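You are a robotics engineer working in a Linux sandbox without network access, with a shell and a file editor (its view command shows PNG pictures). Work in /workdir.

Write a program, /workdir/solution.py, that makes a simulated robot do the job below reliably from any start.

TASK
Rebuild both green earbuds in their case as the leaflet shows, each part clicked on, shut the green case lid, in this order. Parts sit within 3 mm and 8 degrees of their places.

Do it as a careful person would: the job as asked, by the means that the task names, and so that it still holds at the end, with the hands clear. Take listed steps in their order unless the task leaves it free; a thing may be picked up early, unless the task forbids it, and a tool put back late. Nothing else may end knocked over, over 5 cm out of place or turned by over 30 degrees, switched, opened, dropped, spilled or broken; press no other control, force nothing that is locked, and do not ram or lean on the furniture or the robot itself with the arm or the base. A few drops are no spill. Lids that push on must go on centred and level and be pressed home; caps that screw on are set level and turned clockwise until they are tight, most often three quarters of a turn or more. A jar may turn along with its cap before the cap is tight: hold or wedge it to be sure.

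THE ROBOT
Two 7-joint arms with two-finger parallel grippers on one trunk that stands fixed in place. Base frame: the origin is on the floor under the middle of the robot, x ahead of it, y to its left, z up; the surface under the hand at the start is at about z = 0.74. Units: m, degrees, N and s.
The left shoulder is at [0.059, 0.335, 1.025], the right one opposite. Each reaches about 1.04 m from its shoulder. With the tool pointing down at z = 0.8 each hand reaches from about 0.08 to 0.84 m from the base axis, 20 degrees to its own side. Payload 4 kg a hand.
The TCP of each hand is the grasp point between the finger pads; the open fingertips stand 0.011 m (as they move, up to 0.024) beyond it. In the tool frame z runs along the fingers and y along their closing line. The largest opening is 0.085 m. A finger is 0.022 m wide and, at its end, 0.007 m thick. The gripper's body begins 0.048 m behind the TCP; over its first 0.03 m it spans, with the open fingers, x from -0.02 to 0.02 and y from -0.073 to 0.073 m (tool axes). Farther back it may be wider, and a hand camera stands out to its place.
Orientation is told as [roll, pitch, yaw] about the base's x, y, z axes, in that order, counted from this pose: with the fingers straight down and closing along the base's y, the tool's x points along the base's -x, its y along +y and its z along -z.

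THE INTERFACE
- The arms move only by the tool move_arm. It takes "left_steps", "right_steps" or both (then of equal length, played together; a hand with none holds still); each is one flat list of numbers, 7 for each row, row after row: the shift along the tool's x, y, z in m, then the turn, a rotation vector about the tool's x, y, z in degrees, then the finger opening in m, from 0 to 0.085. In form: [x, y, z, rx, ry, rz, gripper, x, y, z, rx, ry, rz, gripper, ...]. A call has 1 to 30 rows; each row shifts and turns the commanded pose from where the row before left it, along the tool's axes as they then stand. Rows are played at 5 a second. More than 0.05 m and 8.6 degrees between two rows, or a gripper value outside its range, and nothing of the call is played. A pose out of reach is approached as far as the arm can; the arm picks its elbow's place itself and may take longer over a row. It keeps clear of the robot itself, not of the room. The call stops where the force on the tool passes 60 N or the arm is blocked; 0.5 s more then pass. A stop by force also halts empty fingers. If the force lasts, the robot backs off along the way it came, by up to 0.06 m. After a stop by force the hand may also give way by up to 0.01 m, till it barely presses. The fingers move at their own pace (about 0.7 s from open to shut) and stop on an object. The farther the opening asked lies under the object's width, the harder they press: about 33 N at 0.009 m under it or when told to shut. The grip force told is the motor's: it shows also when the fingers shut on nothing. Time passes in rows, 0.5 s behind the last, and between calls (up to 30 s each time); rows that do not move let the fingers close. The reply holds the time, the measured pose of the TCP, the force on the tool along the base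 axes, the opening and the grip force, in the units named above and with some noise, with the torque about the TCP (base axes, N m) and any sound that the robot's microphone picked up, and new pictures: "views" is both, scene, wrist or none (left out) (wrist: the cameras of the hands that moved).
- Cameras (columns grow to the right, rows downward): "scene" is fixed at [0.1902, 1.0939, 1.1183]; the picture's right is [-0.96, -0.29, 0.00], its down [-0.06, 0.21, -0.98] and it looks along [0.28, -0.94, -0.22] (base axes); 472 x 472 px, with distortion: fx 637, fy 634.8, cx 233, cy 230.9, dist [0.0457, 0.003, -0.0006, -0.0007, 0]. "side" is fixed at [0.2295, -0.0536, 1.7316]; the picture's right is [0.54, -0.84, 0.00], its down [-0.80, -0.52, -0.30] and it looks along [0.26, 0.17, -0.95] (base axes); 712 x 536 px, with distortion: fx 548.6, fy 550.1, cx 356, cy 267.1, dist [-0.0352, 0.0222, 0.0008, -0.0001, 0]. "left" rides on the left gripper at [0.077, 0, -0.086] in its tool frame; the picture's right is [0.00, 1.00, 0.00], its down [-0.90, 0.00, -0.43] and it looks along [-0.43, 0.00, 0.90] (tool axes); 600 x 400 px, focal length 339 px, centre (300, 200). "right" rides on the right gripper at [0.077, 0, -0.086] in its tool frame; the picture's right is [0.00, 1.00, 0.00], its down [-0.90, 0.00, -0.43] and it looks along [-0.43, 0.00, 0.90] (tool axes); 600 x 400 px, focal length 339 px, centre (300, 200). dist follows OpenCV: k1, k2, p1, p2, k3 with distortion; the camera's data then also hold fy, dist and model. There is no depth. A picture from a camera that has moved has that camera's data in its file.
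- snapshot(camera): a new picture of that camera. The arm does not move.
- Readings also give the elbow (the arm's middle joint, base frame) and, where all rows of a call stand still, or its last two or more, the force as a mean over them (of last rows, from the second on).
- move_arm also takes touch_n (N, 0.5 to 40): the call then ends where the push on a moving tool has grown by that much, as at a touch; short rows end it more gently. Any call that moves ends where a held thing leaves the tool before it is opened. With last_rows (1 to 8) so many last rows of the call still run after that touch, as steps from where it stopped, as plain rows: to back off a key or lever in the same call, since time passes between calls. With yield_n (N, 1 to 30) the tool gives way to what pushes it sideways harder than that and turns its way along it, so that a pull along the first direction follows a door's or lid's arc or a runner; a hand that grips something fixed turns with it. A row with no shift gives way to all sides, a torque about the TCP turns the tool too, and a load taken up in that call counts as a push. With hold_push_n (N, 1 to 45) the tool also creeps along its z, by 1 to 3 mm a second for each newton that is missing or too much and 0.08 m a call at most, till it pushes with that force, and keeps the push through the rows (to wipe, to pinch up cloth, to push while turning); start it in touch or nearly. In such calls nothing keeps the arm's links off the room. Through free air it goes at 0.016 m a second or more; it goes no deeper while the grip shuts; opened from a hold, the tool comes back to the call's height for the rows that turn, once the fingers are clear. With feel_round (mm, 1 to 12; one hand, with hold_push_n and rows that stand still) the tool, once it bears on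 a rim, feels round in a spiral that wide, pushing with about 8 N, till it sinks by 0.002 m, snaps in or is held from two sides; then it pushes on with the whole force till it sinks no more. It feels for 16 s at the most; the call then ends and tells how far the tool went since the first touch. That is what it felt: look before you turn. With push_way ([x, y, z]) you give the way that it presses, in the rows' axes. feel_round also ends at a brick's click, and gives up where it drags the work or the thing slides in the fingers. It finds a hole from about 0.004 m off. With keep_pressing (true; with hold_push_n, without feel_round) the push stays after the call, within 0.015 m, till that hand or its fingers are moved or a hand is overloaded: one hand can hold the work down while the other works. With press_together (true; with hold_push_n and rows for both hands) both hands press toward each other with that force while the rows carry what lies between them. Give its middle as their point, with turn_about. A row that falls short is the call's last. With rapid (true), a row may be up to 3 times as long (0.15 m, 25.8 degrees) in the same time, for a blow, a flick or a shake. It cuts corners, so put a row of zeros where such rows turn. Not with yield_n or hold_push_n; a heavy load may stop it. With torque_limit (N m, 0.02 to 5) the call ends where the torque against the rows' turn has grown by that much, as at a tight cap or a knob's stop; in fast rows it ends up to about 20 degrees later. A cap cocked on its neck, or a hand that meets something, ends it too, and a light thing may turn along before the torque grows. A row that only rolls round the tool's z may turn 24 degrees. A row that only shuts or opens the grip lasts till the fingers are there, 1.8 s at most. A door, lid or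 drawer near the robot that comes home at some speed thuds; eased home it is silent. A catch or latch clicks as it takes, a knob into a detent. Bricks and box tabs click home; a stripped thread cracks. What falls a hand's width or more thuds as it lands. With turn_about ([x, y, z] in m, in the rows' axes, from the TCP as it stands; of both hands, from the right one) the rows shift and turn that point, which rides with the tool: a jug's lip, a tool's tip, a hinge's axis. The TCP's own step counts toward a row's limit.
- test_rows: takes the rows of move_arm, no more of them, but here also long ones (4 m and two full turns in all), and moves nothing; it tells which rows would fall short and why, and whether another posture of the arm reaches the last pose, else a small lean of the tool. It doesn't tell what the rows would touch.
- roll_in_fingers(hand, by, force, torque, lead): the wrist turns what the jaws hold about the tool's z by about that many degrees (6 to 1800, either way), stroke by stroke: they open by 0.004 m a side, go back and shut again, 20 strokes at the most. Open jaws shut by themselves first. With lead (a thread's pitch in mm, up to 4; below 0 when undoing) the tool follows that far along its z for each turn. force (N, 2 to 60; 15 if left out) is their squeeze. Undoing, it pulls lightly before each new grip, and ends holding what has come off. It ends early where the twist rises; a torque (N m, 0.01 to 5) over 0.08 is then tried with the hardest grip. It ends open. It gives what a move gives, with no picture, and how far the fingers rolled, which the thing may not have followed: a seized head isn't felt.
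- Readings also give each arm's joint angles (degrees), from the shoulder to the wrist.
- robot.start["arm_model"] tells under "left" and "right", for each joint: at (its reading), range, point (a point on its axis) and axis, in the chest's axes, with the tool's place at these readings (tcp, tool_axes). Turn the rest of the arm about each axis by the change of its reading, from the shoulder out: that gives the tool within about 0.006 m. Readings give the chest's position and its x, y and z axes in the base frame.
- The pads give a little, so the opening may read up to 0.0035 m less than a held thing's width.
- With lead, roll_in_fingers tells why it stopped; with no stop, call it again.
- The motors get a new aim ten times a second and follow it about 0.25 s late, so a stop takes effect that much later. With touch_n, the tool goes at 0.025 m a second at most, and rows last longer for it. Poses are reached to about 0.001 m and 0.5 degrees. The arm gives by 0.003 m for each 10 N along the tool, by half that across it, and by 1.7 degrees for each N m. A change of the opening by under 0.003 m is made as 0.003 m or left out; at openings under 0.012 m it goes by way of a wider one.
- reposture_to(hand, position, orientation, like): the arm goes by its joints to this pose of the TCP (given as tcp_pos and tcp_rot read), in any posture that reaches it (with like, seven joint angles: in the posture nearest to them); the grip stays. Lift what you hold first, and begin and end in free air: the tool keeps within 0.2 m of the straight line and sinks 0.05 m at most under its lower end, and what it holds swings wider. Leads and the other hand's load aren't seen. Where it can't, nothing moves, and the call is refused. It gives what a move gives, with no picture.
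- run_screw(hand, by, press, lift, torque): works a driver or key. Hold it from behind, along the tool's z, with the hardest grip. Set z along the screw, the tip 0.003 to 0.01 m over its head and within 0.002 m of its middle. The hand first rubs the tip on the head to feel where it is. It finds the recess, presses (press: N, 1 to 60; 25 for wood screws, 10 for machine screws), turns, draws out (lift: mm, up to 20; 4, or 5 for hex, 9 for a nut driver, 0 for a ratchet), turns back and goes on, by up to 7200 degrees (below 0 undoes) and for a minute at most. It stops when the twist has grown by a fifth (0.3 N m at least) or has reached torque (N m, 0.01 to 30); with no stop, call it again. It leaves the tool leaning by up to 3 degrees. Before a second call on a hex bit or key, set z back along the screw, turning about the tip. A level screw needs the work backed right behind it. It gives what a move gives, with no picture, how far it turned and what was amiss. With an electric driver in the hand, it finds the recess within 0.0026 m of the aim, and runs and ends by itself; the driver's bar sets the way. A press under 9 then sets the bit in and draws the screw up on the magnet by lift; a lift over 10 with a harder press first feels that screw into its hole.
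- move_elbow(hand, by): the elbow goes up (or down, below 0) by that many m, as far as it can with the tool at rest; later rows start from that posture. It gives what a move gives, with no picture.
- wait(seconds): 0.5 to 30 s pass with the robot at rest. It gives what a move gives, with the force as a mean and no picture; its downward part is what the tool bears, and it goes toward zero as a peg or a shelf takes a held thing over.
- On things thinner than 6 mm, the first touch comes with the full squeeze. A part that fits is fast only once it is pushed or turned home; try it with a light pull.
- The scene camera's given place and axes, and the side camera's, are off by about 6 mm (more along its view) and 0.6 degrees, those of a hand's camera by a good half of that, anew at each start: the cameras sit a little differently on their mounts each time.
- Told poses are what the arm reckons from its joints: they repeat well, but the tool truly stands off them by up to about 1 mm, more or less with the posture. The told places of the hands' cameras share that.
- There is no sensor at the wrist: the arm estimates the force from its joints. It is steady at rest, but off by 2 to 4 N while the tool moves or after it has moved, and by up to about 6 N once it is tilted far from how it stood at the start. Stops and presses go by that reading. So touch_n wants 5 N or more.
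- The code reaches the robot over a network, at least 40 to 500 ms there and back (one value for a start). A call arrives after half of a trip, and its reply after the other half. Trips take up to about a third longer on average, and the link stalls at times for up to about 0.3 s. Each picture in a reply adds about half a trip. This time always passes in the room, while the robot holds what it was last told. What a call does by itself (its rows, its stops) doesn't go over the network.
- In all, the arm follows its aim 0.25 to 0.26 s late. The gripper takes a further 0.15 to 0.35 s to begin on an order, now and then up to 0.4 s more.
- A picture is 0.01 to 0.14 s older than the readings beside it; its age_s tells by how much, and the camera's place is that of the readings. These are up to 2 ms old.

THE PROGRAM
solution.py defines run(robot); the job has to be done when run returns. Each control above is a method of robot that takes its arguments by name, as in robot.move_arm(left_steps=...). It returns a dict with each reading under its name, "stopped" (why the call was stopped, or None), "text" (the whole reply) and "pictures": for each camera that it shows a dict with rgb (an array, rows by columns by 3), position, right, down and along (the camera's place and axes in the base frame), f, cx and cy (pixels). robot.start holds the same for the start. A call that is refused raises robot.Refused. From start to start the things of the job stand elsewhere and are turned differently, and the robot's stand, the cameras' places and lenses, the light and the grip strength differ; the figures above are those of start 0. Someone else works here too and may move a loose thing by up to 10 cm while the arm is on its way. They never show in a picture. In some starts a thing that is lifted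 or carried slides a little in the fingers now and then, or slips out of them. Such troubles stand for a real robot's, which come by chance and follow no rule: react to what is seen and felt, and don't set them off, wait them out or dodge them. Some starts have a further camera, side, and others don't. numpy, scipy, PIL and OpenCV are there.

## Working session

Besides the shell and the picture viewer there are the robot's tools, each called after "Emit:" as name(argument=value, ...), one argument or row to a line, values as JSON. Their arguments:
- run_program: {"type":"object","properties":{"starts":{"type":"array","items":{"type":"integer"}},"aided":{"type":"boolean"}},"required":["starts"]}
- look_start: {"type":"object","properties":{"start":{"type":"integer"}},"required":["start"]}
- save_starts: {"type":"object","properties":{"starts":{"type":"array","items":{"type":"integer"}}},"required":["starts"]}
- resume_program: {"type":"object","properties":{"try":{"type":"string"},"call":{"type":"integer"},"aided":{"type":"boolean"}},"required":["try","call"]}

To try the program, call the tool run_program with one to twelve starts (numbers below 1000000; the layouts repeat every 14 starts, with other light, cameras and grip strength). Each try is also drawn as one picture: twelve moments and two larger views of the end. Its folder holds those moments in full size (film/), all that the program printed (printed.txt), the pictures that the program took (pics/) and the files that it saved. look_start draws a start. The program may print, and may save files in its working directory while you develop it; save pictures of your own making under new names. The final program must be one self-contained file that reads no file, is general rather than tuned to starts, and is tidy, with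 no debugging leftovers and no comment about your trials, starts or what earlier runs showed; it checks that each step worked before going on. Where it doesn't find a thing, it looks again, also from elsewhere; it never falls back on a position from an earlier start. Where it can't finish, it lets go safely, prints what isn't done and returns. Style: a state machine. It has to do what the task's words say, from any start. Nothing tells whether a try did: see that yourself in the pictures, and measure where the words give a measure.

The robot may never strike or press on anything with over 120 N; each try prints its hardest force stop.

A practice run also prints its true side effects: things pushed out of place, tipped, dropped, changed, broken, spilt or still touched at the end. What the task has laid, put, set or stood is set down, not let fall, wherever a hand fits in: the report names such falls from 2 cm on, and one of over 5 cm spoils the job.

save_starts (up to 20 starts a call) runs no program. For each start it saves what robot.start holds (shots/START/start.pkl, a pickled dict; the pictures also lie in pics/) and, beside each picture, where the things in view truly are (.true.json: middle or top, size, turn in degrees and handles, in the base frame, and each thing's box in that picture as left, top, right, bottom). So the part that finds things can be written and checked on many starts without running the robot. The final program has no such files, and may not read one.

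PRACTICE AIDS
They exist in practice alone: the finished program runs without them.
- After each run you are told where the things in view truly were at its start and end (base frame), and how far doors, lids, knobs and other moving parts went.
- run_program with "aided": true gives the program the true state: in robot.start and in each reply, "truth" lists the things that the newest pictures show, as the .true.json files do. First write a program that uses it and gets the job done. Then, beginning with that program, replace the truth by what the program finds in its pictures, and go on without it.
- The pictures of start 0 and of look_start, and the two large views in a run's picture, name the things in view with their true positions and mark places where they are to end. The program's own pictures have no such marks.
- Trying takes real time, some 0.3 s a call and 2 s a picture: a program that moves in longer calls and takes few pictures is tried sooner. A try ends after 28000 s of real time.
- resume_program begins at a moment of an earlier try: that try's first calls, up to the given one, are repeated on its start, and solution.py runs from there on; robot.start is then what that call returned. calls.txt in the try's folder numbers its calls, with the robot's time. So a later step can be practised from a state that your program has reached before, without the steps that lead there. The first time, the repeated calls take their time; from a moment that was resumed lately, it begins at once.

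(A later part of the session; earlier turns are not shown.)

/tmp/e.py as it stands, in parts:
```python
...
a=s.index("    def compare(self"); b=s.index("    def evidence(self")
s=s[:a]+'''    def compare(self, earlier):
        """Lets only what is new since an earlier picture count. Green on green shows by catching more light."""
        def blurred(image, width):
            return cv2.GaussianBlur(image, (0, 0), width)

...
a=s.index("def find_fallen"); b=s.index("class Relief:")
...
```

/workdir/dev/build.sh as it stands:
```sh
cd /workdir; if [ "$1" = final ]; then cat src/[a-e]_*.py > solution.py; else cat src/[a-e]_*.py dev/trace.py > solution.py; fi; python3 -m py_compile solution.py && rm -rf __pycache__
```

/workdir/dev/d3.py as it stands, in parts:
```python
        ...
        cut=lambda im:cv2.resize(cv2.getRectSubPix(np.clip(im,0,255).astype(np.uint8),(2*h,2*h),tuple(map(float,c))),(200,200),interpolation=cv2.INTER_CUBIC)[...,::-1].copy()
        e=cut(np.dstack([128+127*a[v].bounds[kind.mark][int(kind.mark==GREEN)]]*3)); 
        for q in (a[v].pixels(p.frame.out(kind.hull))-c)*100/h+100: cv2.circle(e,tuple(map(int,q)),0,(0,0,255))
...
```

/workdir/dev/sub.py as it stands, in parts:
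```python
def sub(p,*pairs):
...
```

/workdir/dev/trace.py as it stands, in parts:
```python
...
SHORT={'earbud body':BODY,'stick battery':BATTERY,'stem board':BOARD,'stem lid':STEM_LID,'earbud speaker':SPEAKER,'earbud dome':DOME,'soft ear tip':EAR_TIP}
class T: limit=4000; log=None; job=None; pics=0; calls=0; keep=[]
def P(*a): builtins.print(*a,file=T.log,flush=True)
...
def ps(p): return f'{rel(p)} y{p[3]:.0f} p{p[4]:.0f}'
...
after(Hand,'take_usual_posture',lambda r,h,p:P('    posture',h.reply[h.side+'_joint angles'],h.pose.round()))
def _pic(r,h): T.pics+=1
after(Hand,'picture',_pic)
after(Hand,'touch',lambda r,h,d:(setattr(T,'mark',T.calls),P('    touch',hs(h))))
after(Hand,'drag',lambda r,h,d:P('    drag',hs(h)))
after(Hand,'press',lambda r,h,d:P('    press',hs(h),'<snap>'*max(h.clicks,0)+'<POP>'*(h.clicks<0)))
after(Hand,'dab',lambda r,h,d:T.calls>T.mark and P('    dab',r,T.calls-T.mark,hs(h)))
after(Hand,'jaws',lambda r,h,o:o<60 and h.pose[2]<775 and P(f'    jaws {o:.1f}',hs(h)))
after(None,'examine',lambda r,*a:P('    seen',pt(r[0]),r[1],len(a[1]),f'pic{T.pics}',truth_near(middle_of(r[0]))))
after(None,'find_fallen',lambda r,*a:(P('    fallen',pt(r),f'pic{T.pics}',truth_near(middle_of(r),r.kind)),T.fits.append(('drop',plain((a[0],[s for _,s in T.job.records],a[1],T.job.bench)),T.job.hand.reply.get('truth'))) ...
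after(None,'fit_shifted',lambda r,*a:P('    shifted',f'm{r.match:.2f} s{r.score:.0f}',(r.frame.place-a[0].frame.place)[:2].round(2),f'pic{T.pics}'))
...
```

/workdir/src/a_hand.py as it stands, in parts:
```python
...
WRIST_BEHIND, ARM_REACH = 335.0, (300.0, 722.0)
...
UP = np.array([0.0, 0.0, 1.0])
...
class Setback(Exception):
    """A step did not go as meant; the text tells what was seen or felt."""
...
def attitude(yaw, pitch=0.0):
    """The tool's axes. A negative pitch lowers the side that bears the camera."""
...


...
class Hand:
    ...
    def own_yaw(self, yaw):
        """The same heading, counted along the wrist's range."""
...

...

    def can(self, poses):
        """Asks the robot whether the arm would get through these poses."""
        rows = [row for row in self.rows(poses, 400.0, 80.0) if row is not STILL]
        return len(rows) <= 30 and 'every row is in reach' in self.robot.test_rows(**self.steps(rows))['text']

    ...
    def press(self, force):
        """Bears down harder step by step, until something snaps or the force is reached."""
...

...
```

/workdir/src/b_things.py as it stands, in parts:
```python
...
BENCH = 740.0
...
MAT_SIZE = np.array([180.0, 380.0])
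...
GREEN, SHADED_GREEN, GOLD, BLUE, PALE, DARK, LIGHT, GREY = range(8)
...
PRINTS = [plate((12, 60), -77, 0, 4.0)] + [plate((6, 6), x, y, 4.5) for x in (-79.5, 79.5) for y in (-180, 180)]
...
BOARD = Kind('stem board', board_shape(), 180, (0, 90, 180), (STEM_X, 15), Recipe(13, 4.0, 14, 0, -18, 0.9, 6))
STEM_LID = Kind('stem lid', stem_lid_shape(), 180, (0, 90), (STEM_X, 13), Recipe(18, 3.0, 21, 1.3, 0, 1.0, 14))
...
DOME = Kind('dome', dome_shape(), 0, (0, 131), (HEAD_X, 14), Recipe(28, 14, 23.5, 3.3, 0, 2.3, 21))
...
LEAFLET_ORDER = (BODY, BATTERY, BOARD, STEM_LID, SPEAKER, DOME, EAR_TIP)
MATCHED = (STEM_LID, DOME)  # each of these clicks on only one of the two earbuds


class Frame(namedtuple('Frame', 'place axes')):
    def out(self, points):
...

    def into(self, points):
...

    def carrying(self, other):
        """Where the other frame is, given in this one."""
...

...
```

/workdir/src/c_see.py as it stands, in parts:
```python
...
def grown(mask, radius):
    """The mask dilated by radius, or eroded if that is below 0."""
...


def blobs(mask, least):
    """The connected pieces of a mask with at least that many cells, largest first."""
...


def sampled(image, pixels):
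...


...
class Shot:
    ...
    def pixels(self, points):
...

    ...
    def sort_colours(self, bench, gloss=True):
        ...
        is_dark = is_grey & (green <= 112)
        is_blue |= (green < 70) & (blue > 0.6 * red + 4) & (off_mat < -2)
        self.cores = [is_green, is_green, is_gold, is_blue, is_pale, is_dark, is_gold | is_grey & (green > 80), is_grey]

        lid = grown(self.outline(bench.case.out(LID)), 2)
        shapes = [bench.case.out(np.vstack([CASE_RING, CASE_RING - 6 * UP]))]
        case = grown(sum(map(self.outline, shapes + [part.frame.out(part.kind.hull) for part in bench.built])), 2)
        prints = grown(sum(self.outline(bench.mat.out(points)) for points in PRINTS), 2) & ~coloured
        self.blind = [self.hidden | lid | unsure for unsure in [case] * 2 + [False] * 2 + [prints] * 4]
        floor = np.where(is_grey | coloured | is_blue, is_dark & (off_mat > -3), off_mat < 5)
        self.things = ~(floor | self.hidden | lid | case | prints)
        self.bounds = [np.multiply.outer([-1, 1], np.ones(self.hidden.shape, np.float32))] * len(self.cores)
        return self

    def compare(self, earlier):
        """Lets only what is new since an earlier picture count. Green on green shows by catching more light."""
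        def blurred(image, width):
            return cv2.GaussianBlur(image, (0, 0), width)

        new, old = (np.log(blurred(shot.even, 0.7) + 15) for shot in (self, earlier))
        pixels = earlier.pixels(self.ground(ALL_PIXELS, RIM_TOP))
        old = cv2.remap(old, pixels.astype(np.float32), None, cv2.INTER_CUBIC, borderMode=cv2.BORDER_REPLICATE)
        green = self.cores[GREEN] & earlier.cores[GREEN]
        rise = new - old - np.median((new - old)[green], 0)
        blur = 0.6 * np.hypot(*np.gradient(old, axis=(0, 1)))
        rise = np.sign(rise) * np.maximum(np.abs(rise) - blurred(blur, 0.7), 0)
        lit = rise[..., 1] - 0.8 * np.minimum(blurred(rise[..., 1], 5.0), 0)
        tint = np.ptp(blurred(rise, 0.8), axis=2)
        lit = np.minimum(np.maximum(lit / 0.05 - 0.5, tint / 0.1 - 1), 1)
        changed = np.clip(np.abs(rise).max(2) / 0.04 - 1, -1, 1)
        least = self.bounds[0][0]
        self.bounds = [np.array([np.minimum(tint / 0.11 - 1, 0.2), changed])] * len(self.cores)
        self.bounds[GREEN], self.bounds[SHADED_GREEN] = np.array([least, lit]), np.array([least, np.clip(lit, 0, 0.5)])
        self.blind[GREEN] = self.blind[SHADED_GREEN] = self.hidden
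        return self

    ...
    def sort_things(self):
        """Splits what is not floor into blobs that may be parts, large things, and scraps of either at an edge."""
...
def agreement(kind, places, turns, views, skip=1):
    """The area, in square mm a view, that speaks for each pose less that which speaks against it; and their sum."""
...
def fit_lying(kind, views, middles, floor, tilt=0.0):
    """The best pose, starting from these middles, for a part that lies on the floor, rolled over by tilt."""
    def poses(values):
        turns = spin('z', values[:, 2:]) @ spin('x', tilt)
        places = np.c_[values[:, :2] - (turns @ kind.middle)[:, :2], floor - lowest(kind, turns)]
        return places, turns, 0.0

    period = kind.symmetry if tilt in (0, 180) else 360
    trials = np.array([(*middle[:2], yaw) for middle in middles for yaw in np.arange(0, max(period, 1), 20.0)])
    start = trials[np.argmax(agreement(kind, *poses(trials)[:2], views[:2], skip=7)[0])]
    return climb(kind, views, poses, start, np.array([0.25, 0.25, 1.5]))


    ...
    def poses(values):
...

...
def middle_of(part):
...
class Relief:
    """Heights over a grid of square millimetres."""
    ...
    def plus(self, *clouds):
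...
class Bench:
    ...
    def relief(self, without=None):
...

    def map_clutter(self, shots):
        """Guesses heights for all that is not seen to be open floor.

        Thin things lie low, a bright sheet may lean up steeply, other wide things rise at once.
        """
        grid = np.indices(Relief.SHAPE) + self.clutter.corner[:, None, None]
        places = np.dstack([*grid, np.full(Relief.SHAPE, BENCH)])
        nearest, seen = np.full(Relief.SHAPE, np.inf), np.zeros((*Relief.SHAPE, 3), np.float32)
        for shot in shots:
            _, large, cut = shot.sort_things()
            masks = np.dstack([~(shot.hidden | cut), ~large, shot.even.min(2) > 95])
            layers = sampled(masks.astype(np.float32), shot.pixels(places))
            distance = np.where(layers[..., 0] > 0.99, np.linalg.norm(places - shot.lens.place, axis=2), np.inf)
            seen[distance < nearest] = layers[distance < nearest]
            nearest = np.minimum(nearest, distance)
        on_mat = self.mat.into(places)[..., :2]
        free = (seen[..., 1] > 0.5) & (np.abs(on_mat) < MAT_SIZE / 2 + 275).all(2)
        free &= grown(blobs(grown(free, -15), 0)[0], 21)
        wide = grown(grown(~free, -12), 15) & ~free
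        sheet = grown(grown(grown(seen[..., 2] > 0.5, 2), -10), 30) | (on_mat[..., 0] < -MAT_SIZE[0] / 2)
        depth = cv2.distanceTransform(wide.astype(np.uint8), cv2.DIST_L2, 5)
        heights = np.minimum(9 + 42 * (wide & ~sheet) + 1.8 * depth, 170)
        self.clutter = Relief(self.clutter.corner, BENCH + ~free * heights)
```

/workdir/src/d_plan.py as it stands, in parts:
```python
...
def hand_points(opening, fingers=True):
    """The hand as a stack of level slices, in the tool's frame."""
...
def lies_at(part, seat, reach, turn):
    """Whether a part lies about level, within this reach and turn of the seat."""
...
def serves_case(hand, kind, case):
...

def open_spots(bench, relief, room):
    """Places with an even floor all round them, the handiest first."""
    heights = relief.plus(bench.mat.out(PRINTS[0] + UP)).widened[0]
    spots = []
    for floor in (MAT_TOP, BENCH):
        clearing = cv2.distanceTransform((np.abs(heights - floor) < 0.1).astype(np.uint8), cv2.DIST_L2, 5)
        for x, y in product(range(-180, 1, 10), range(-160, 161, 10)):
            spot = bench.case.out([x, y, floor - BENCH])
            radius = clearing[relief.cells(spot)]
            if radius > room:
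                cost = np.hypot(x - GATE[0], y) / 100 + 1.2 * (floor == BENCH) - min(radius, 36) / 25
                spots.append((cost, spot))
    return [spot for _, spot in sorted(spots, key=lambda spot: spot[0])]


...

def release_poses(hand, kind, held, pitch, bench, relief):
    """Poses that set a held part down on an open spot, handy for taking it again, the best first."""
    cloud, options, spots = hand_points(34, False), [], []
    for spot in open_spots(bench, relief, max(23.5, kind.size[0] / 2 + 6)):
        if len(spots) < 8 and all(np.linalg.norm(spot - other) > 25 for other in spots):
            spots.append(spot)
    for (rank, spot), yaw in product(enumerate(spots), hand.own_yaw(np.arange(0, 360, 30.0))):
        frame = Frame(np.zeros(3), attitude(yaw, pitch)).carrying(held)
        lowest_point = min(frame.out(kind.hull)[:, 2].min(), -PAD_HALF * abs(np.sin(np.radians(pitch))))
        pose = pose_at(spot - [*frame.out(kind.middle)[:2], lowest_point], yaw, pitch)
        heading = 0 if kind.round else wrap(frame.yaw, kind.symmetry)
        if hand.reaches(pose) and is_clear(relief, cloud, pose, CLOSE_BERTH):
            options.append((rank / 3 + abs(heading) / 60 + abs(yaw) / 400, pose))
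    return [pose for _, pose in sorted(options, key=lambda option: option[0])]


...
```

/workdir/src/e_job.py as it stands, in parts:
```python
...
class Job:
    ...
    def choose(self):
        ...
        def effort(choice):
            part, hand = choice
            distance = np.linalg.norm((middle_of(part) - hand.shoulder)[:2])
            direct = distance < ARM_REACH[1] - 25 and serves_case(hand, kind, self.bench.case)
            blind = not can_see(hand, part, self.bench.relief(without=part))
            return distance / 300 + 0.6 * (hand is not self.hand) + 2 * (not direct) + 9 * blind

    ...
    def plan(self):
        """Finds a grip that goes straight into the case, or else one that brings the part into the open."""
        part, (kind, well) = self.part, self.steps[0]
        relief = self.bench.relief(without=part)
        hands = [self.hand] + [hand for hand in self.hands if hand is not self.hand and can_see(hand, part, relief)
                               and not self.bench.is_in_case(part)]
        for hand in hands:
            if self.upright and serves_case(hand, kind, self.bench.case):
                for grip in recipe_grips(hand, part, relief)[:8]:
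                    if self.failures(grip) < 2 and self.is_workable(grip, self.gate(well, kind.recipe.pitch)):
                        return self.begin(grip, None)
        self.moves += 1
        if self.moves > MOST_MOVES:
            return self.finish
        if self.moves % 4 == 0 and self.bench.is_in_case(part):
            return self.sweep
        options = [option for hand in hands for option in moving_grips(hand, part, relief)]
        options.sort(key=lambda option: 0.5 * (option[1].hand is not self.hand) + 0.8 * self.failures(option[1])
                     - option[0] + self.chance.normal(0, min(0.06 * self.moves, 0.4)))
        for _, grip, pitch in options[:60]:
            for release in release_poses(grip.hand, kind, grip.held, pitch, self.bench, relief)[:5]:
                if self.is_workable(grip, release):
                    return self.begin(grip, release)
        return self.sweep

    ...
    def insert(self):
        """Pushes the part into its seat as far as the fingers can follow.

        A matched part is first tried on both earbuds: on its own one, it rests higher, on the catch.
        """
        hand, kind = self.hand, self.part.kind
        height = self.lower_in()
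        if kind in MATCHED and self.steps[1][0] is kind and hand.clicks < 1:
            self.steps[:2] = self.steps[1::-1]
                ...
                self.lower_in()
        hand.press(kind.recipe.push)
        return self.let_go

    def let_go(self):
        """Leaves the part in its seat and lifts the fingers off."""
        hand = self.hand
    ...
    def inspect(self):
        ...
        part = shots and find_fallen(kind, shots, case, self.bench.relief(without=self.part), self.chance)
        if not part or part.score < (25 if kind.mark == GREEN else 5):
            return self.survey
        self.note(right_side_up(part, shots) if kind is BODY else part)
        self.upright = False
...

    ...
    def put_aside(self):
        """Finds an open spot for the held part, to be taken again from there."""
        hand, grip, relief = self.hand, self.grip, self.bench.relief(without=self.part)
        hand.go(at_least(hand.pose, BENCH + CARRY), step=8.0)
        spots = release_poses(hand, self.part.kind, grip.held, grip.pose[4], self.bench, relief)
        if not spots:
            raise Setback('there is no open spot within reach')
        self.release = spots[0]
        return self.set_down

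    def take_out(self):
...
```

```bash
cd /workdir && python3 - <<'E'
import sys; sys.path.insert(0,'dev')
from sub import sub
sub('src/a_hand.py',
"""    def can(self, poses):""",
'''    def is_near(self, point):
        """Whether the hand gets to this place on the bench without leaning."""
        return np.hypot(*(point - self.shoulder)[:2]) < ARM_REACH[1] - 25

    def can(self, poses):''')
sub('src/b_things.py',
"""MATCHED = (STEM_LID, DOME)  # each of these clicks on only one of the two earbuds
""","""MATCHED = (STEM_LID, DOME)              # each of these clicks on only one of the two earbuds
CLICK_HELD = (BOARD, STEM_LID, DOME)    # the fingers can follow these all the way home
""")
sub('src/c_see.py',
"""        self.blind = [self.hidden | lid | unsure for unsure in [case] * 2 + [False] * 2 + [prints] * 4]""",
"""        covered = self.hidden | lid
        self.blind = [covered | case] * 2 + [covered] * 2 + [covered | prints] * 4""",
"""        self.things = ~(floor | self.hidden | lid | case | prints)
        self.bounds = [np.multiply.outer([-1, 1], np.ones(self.hidden.shape, np.float32))] * len(self.cores)
""","""        self.things = ~(floor | covered | case | prints)
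        self.bounds = [[np.broadcast_to(bound, covered.shape) for bound in (-1.0, 1.0)]] * len(self.cores)
""",
"""        self.bounds = [np.array([np.minimum(tint / 0.11 - 1, 0.2), changed])] * len(self.cores)
        self.bounds[GREEN], self.bounds[SHADED_GREEN] = np.array([least, lit]), np.array([least, np.clip(lit, 0, 0.5)])
""","""        self.bounds = [(np.minimum(tint / 0.11 - 1, 0.2), changed)] * len(self.cores)
        self.bounds[GREEN], self.bounds[SHADED_GREEN] = (least, lit), (least, np.clip(lit, 0, 0.5))
""",
"""        grid = np.indices(Relief.SHAPE) + self.clutter.corner[:, None, None]
        places = np.dstack([*grid, np.full(Relief.SHAPE, BENCH)])
        nearest, seen = np.full(Relief.SHAPE, np.inf), np.zeros((*Relief.SHAPE, 3), np.float32)
        for shot in shots:
            _, large, cut = shot.sort_things()
            masks = np.dstack([~(shot.hidden | cut), ~large, shot.even.min(2) > 95])
            layers = sampled(masks.astype(np.float32), shot.pixels(places))
            distance = np.where(layers[..., 0] > 0.99, np.linalg.norm(places - shot.lens.place, axis=2), np.inf)
            seen[distance < nearest] = layers[distance < nearest]
            nearest = np.minimum(nearest, distance)
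        on_mat = self.mat.into(places)[..., :2]
        free = (seen[..., 1] > 0.5) & (np.abs(on_mat) < MAT_SIZE / 2 + 275).all(2)
        free &= grown(blobs(grown(free, -15), 0)[0], 21)
        wide = grown(grown(~free, -12), 15) & ~free
        sheet = grown(grown(grown(seen[..., 2] > 0.5, 2), -10), 30) | (on_mat[..., 0] < -MAT_SIZE[0] / 2)
""",
"""        masks = []
        for shot in shots:
            _, large, cut = shot.sort_things()
            masks.append(np.dstack([~(shot.hidden | cut), ~large, shot.even.min(2) > 95]))
        strips = [self.seen_in_strip(rows, shots, masks) for rows in np.array_split(np.arange(Relief.SHAPE[0]), 5)]
        free, bright, in_front = np.concatenate(strips, axis=1)
        free &= grown(blobs(grown(free, -15), 0)[0], 21)
        wide = grown(grown(~free, -12), 15) & ~free
        sheet = grown(grown(grown(bright, 2), -10), 30) | in_front
""",
"""    def map_clutter(self, shots):""",
'''    def seen_in_strip(self, rows, shots, masks):
        """Which cells of these rows are open floor, and bright, in the nearest view; and which lie before the mat."""
        grid = np.dstack(np.meshgrid(rows, np.arange(Relief.SHAPE[1]), indexing='ij')) + self.clutter.corner
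        places = np.dstack([grid, np.full(grid.shape[:2], BENCH)])
        nearest, seen = np.full(grid.shape[:2], np.inf), np.zeros(places.shape, np.float32)
        for shot, mask in zip(shots, masks):
            layers = sampled(mask.astype(np.float32), shot.pixels(places))
            distance = np.where(layers[..., 0] > 0.99, np.linalg.norm(places - shot.lens.place, axis=2), np.inf)
            seen[distance < nearest] = layers[distance < nearest]
            nearest = np.minimum(nearest, distance)
        on_mat = self.mat.into(places)[..., :2]
        near_mat = (np.abs(on_mat) < MAT_SIZE / 2 + 275).all(2)
        return (seen[..., 1] > 0.5) & near_mat, seen[..., 2] > 0.5, on_mat[..., 0] < -MAT_SIZE[0] / 2

    def map_clutter(self, shots):''',
"""    start = trials[np.argmax(agreement(kind, *poses(trials)[:2], views[:2], skip=7)[0])]
""","""    batches = np.array_split(trials, len(trials) // 400 + 1)
    scores = np.concatenate([agreement(kind, *poses(batch)[:2], views[:2], skip=7)[0] for batch in batches])
    start = trials[np.argmax(scores)]
""")
sub('src/d_plan.py',
'''def open_spots(bench, relief, room):
    """Places with an even floor all round them, the handiest first."""
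    heights = relief.plus(bench.mat.out(PRINTS[0] + UP)).widened[0]
    spots = []
''','''def open_spots(hands, kind, bench, relief):
    """Places with an even floor all round them, from which a hand can put a part into the case, the handiest first."""
    heights = relief.plus(bench.mat.out(PRINTS[0] + UP)).widened[0]
    takers = [hand for hand in hands if serves_case(hand, kind, bench.case)]
    room, spots = max(23.5, kind.size[0] / 2 + 6), []
''',
"""            if radius > room:
""","""            if radius > room and any(hand.is_near(spot) for hand in takers):
""",
'''def release_poses(hand, kind, held, pitch, bench, relief):
    """Poses that set a held part down on an open spot, handy for taking it again, the best first."""
    cloud, options, spots = hand_points(34, False), [], []
    for spot in open_spots(bench, relief, max(23.5, kind.size[0] / 2 + 6)):
        if len(spots) < 8 and all(np.linalg.norm(spot - other) > 25 for other in spots):
            spots.append(spot)
    for (rank, spot), yaw in product(enumerate(spots), hand.own_yaw(np.arange(0, 360, 30.0))):
        frame = Frame(np.zeros(3), attitude(yaw, pitch)).carrying(held)
''','''def release_poses(grip, kind, pitch, spots, relief):
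    """Poses that set a held part down on one of the spots, handy for taking it again, the best first."""
    hand, cloud, options, apart = grip.hand, hand_points(34, False), [], []
    for spot in spots:
        if len(apart) < 8 and hand.is_near(spot) and all(np.linalg.norm(spot - other) > 25 for other in apart):
            apart.append(spot)
    for (rank, spot), yaw in product(enumerate(apart), hand.own_yaw(np.arange(0, 360, 30.0))):
        frame = Frame(np.zeros(3), attitude(yaw, pitch)).carrying(grip.held)
''')
sub('src/e_job.py',
"""            direct = distance < ARM_REACH[1] - 25 and serves_case(hand, kind, self.bench.case)
""","""            direct = hand.is_near(middle_of(part)) and serves_case(hand, kind, self.bench.case)
""",
"""        for _, grip, pitch in options[:60]:
            for release in release_poses(grip.hand, kind, grip.held, pitch, self.bench, relief)[:5]:
""","""        spots = open_spots(self.hands, kind, self.bench, relief)
        if self.moves % 5 == 0:
            spots.sort(key=lambda spot: np.linalg.norm(spot - middle_of(part)) < 40)
        for _, grip, pitch in options[:60]:
            for release in release_poses(grip, kind, pitch, spots, relief)[:5]:
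""",
"""        spots = release_poses(hand, self.part.kind, grip.held, grip.pose[4], self.bench, relief)
        if not spots:
            raise Setback('there is no open spot within reach')
        self.release = spots[0]
        return self.set_down
""","""        spots = open_spots(self.hands, kind, self.bench, relief)
        for release in release_poses(grip, kind, grip.pose[4], spots, relief)[:20]:
            route = self.route(hand, hand.pose, release, hand.opening, grip)
            if route and hand.can([*route, release]):
                self.release = release
                return self.set_down
        raise Setback('there is no open spot within reach')
""",
"""        hand, grip, relief = self.hand, self.grip, self.bench.relief(without=self.part)
""","""        hand, grip, kind, relief = self.hand, self.grip, self.part.kind, self.bench.relief(without=self.part)
""",
"""        hand.press(kind.recipe.push)
        return self.let_go
""","""        hand.press(kind.recipe.push)
        if kind in CLICK_HELD and hand.clicks < 1 and self.setbacks < 8:
            raise Setback(f'the {kind.name} does not click')
        return self.let_go
""",
"""        if not part or part.score < (25 if kind.mark == GREEN else 5):
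            return self.survey
""","""        if (not part or part.score < (25 if kind.mark == GREEN else 5)
                or any(other.kind is kind and lies_at(part, other.frame, (4, 3, 3), 15) for other in self.bench.built)):
            return self.survey
""")
sub('dev/trace.py',"def _pic(r,h): T.pics+=1","""def _pic(r,h): T.pics+=1
_go=Hand.go
def go(h,*a,**k):
    try: _go(h,*a,**k)
    except Setback as e:
        if 'short' in str(e): P('    SHORT',ps(a[-1]),ps(h.pose),h.reply[h.side+'_joint angles'],h.reply['text'][:330].replace('\\n',' '))
        raise
Hand.go=go""")
E
sh dev/build.sh final;  awk 'length>120{print FILENAME":"FNR": "length}' solution.py; cd dev; python3 m1.py; cat p1.py
```

```text
load [34, 49] 183 0.6
sort [81, 96] 214 1.1
map [81, 121] 236 1.9
9 814846362.6362305
find [85, 115] 236 6.4
14 1667.5148181915283
examine [117, 134] 258 7.3
grips [124, 141] 262 11.5
"""replay of plan: p1.py RUN CALL"""
from rep import *
keep,fits,u,H=open_run(sys.argv[1])
for call in eval(sys.argv[2]):
    n,name,snap=[k for k in keep if k[0]<=call and k[1]=='plan'][-1]
    attrs=u(snap[0]); j=Job.__new__(Job); j.__dict__.update(attrs); j.hands=H; j.failed_grips=[]; j.chance=np.random.default_rng(0)
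    j.part=next(p for p in j.bench.loose if np.allclose(p.frame.place,j.part.frame.place))
    for h in H: h.pose=pose_at(j.bench.case.out([-100,60*h.sign,120]),0); h.can=lambda poses:True
    t=time.time(); r=j.plan(); g=j.planned
    print(n,j.part.kind.name,j.bench.case.into(middle_of(j.part)),r.__name__,round(time.time()-t,1),'s')
    if r.__name__=='grasp':
        print(g.hand.side,j.bench.case.into(g.pose[:3]),g.pose[3:],g.opening,j.release)
        print([(*j.bench.case.into(p[:3]).round(),*p[3:].round()) for p in np.array(j.route(g.hand,g.pose,j.release if j.release is not None else j.gate(0),g.opening,g)).tolist() for p in [np.array(p)]].__repr__().replace('np.float64',''))
```

```bash
cd /workdir/dev && python3 p1.py 067_start143 "[268,328,367,403]" 2>&1 | cut -c1-250; python3 p1.py 065_start153 "[120,290]" | cut -c1-250; sed -i 's/a\[v\].bounds\[kind.mark\]\[int(kind.mark==GREEN)\]/np.asarray(a[v].bounds[kind.mark][int(kind.mark==GREEN)])/' d3.py; python3 d2.py "[0]" g 063_start123 > /tmp/after3.txt; diff <(sed 's/ [0-9]*s\( BAD\)\?$//' /tmp/after.txt) <(sed 's/ [0-9]*s\( BAD\)\?$//' /tmp/after3.txt) | head -5; cd ..; sh dev/build.sh
```

```text
267 earbud body [ 42.66 119.12   6.75] grasp 5.2 s
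right [ 53.67 103.11   9.22] [-217.5   22. ] 26.153935937763492 [ 589.97 -213.65  749.01    0.      0.  ]
[((54.0), (103.0), (38.0), (-218.0), (22.0)), ((-80.0), (-95.0), (38.0), (-218.0), (22.0)), ((-80.0), (-95.0), (38.0), (0.0), (0.0)), ((-68.0), (-144.0), (38.0), (0.0), (0.0))]
327 earbud body [ 42.82 120.06   6.75] grasp 5.3 s
left [ 48.48 104.16   5.1 ] [277.5   0. ] 26.173161433878704 [502.   -64.44 741.1  150.     0.  ]
[((48.0), (104.0), (38.0), (278.0), (0.0)), ((-156.0), (5.0), (38.0), (150.0), (0.0))]
366 earbud body [-10.61 150.2    6.75] grasp 6.1 s
left [-23.36 144.44   5.1 ] [15.  0.] 26.17993084350286 [504.26 -71.89 741.1    0.     0.  ]
[((-23.0), (144.0), (38.0), (15.0), (0.0)), ((-154.0), (-2.0), (38.0), (0.0), (0.0))]
402 earbud body [-10.   144.51   6.75] grasp 5.9 s
left [-15.04 144.55   5.1 ] [-7.5  0. ] 26.17775107584538 [513.07 -70.25 741.1    0.     0.  ]
[((-15.0), (145.0), (38.0), (-8.0), (0.0)), ((-145.0), (-1.0), (38.0), (0.0), (0.0))]
Traceback (most recent call last):
  File "/workdir/dev/p1.py", line 9, in <module>
    t=time.time(); r=j.plan(); g=j.planned
                     ~~~~~~^^
  File "/workdir/src/e_job.py", line 243, in plan
    return self.begin(grip, None)
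           ~~~~~~~~~~^^^^^^^^^^^^
  File "/workdir/src/e_job.py", line 286, in begin
    self.take_over(grip.hand)
    ~~~~~~~~~~~~~~^^^^^^^^^^^
  File "/workdir/src/e_job.py", line 83, in take_over
    self.park()
    ~~~~~~~~~^^
  File "/workdir/src/e_job.py", line 77, in park
    if not (self.bench and self.travel(goal)):
                           ~~~~~~~~~~~^^^^^^
  File "/workdir/src/e_job.py", line 61, in travel
    route = self.route(hand, hand.pose, goal, opening or hand.opening, self.grip)
                                                         ^^^^^^^^^^^^
AttributeError: 'FH' object has no attribute 'opening'
```

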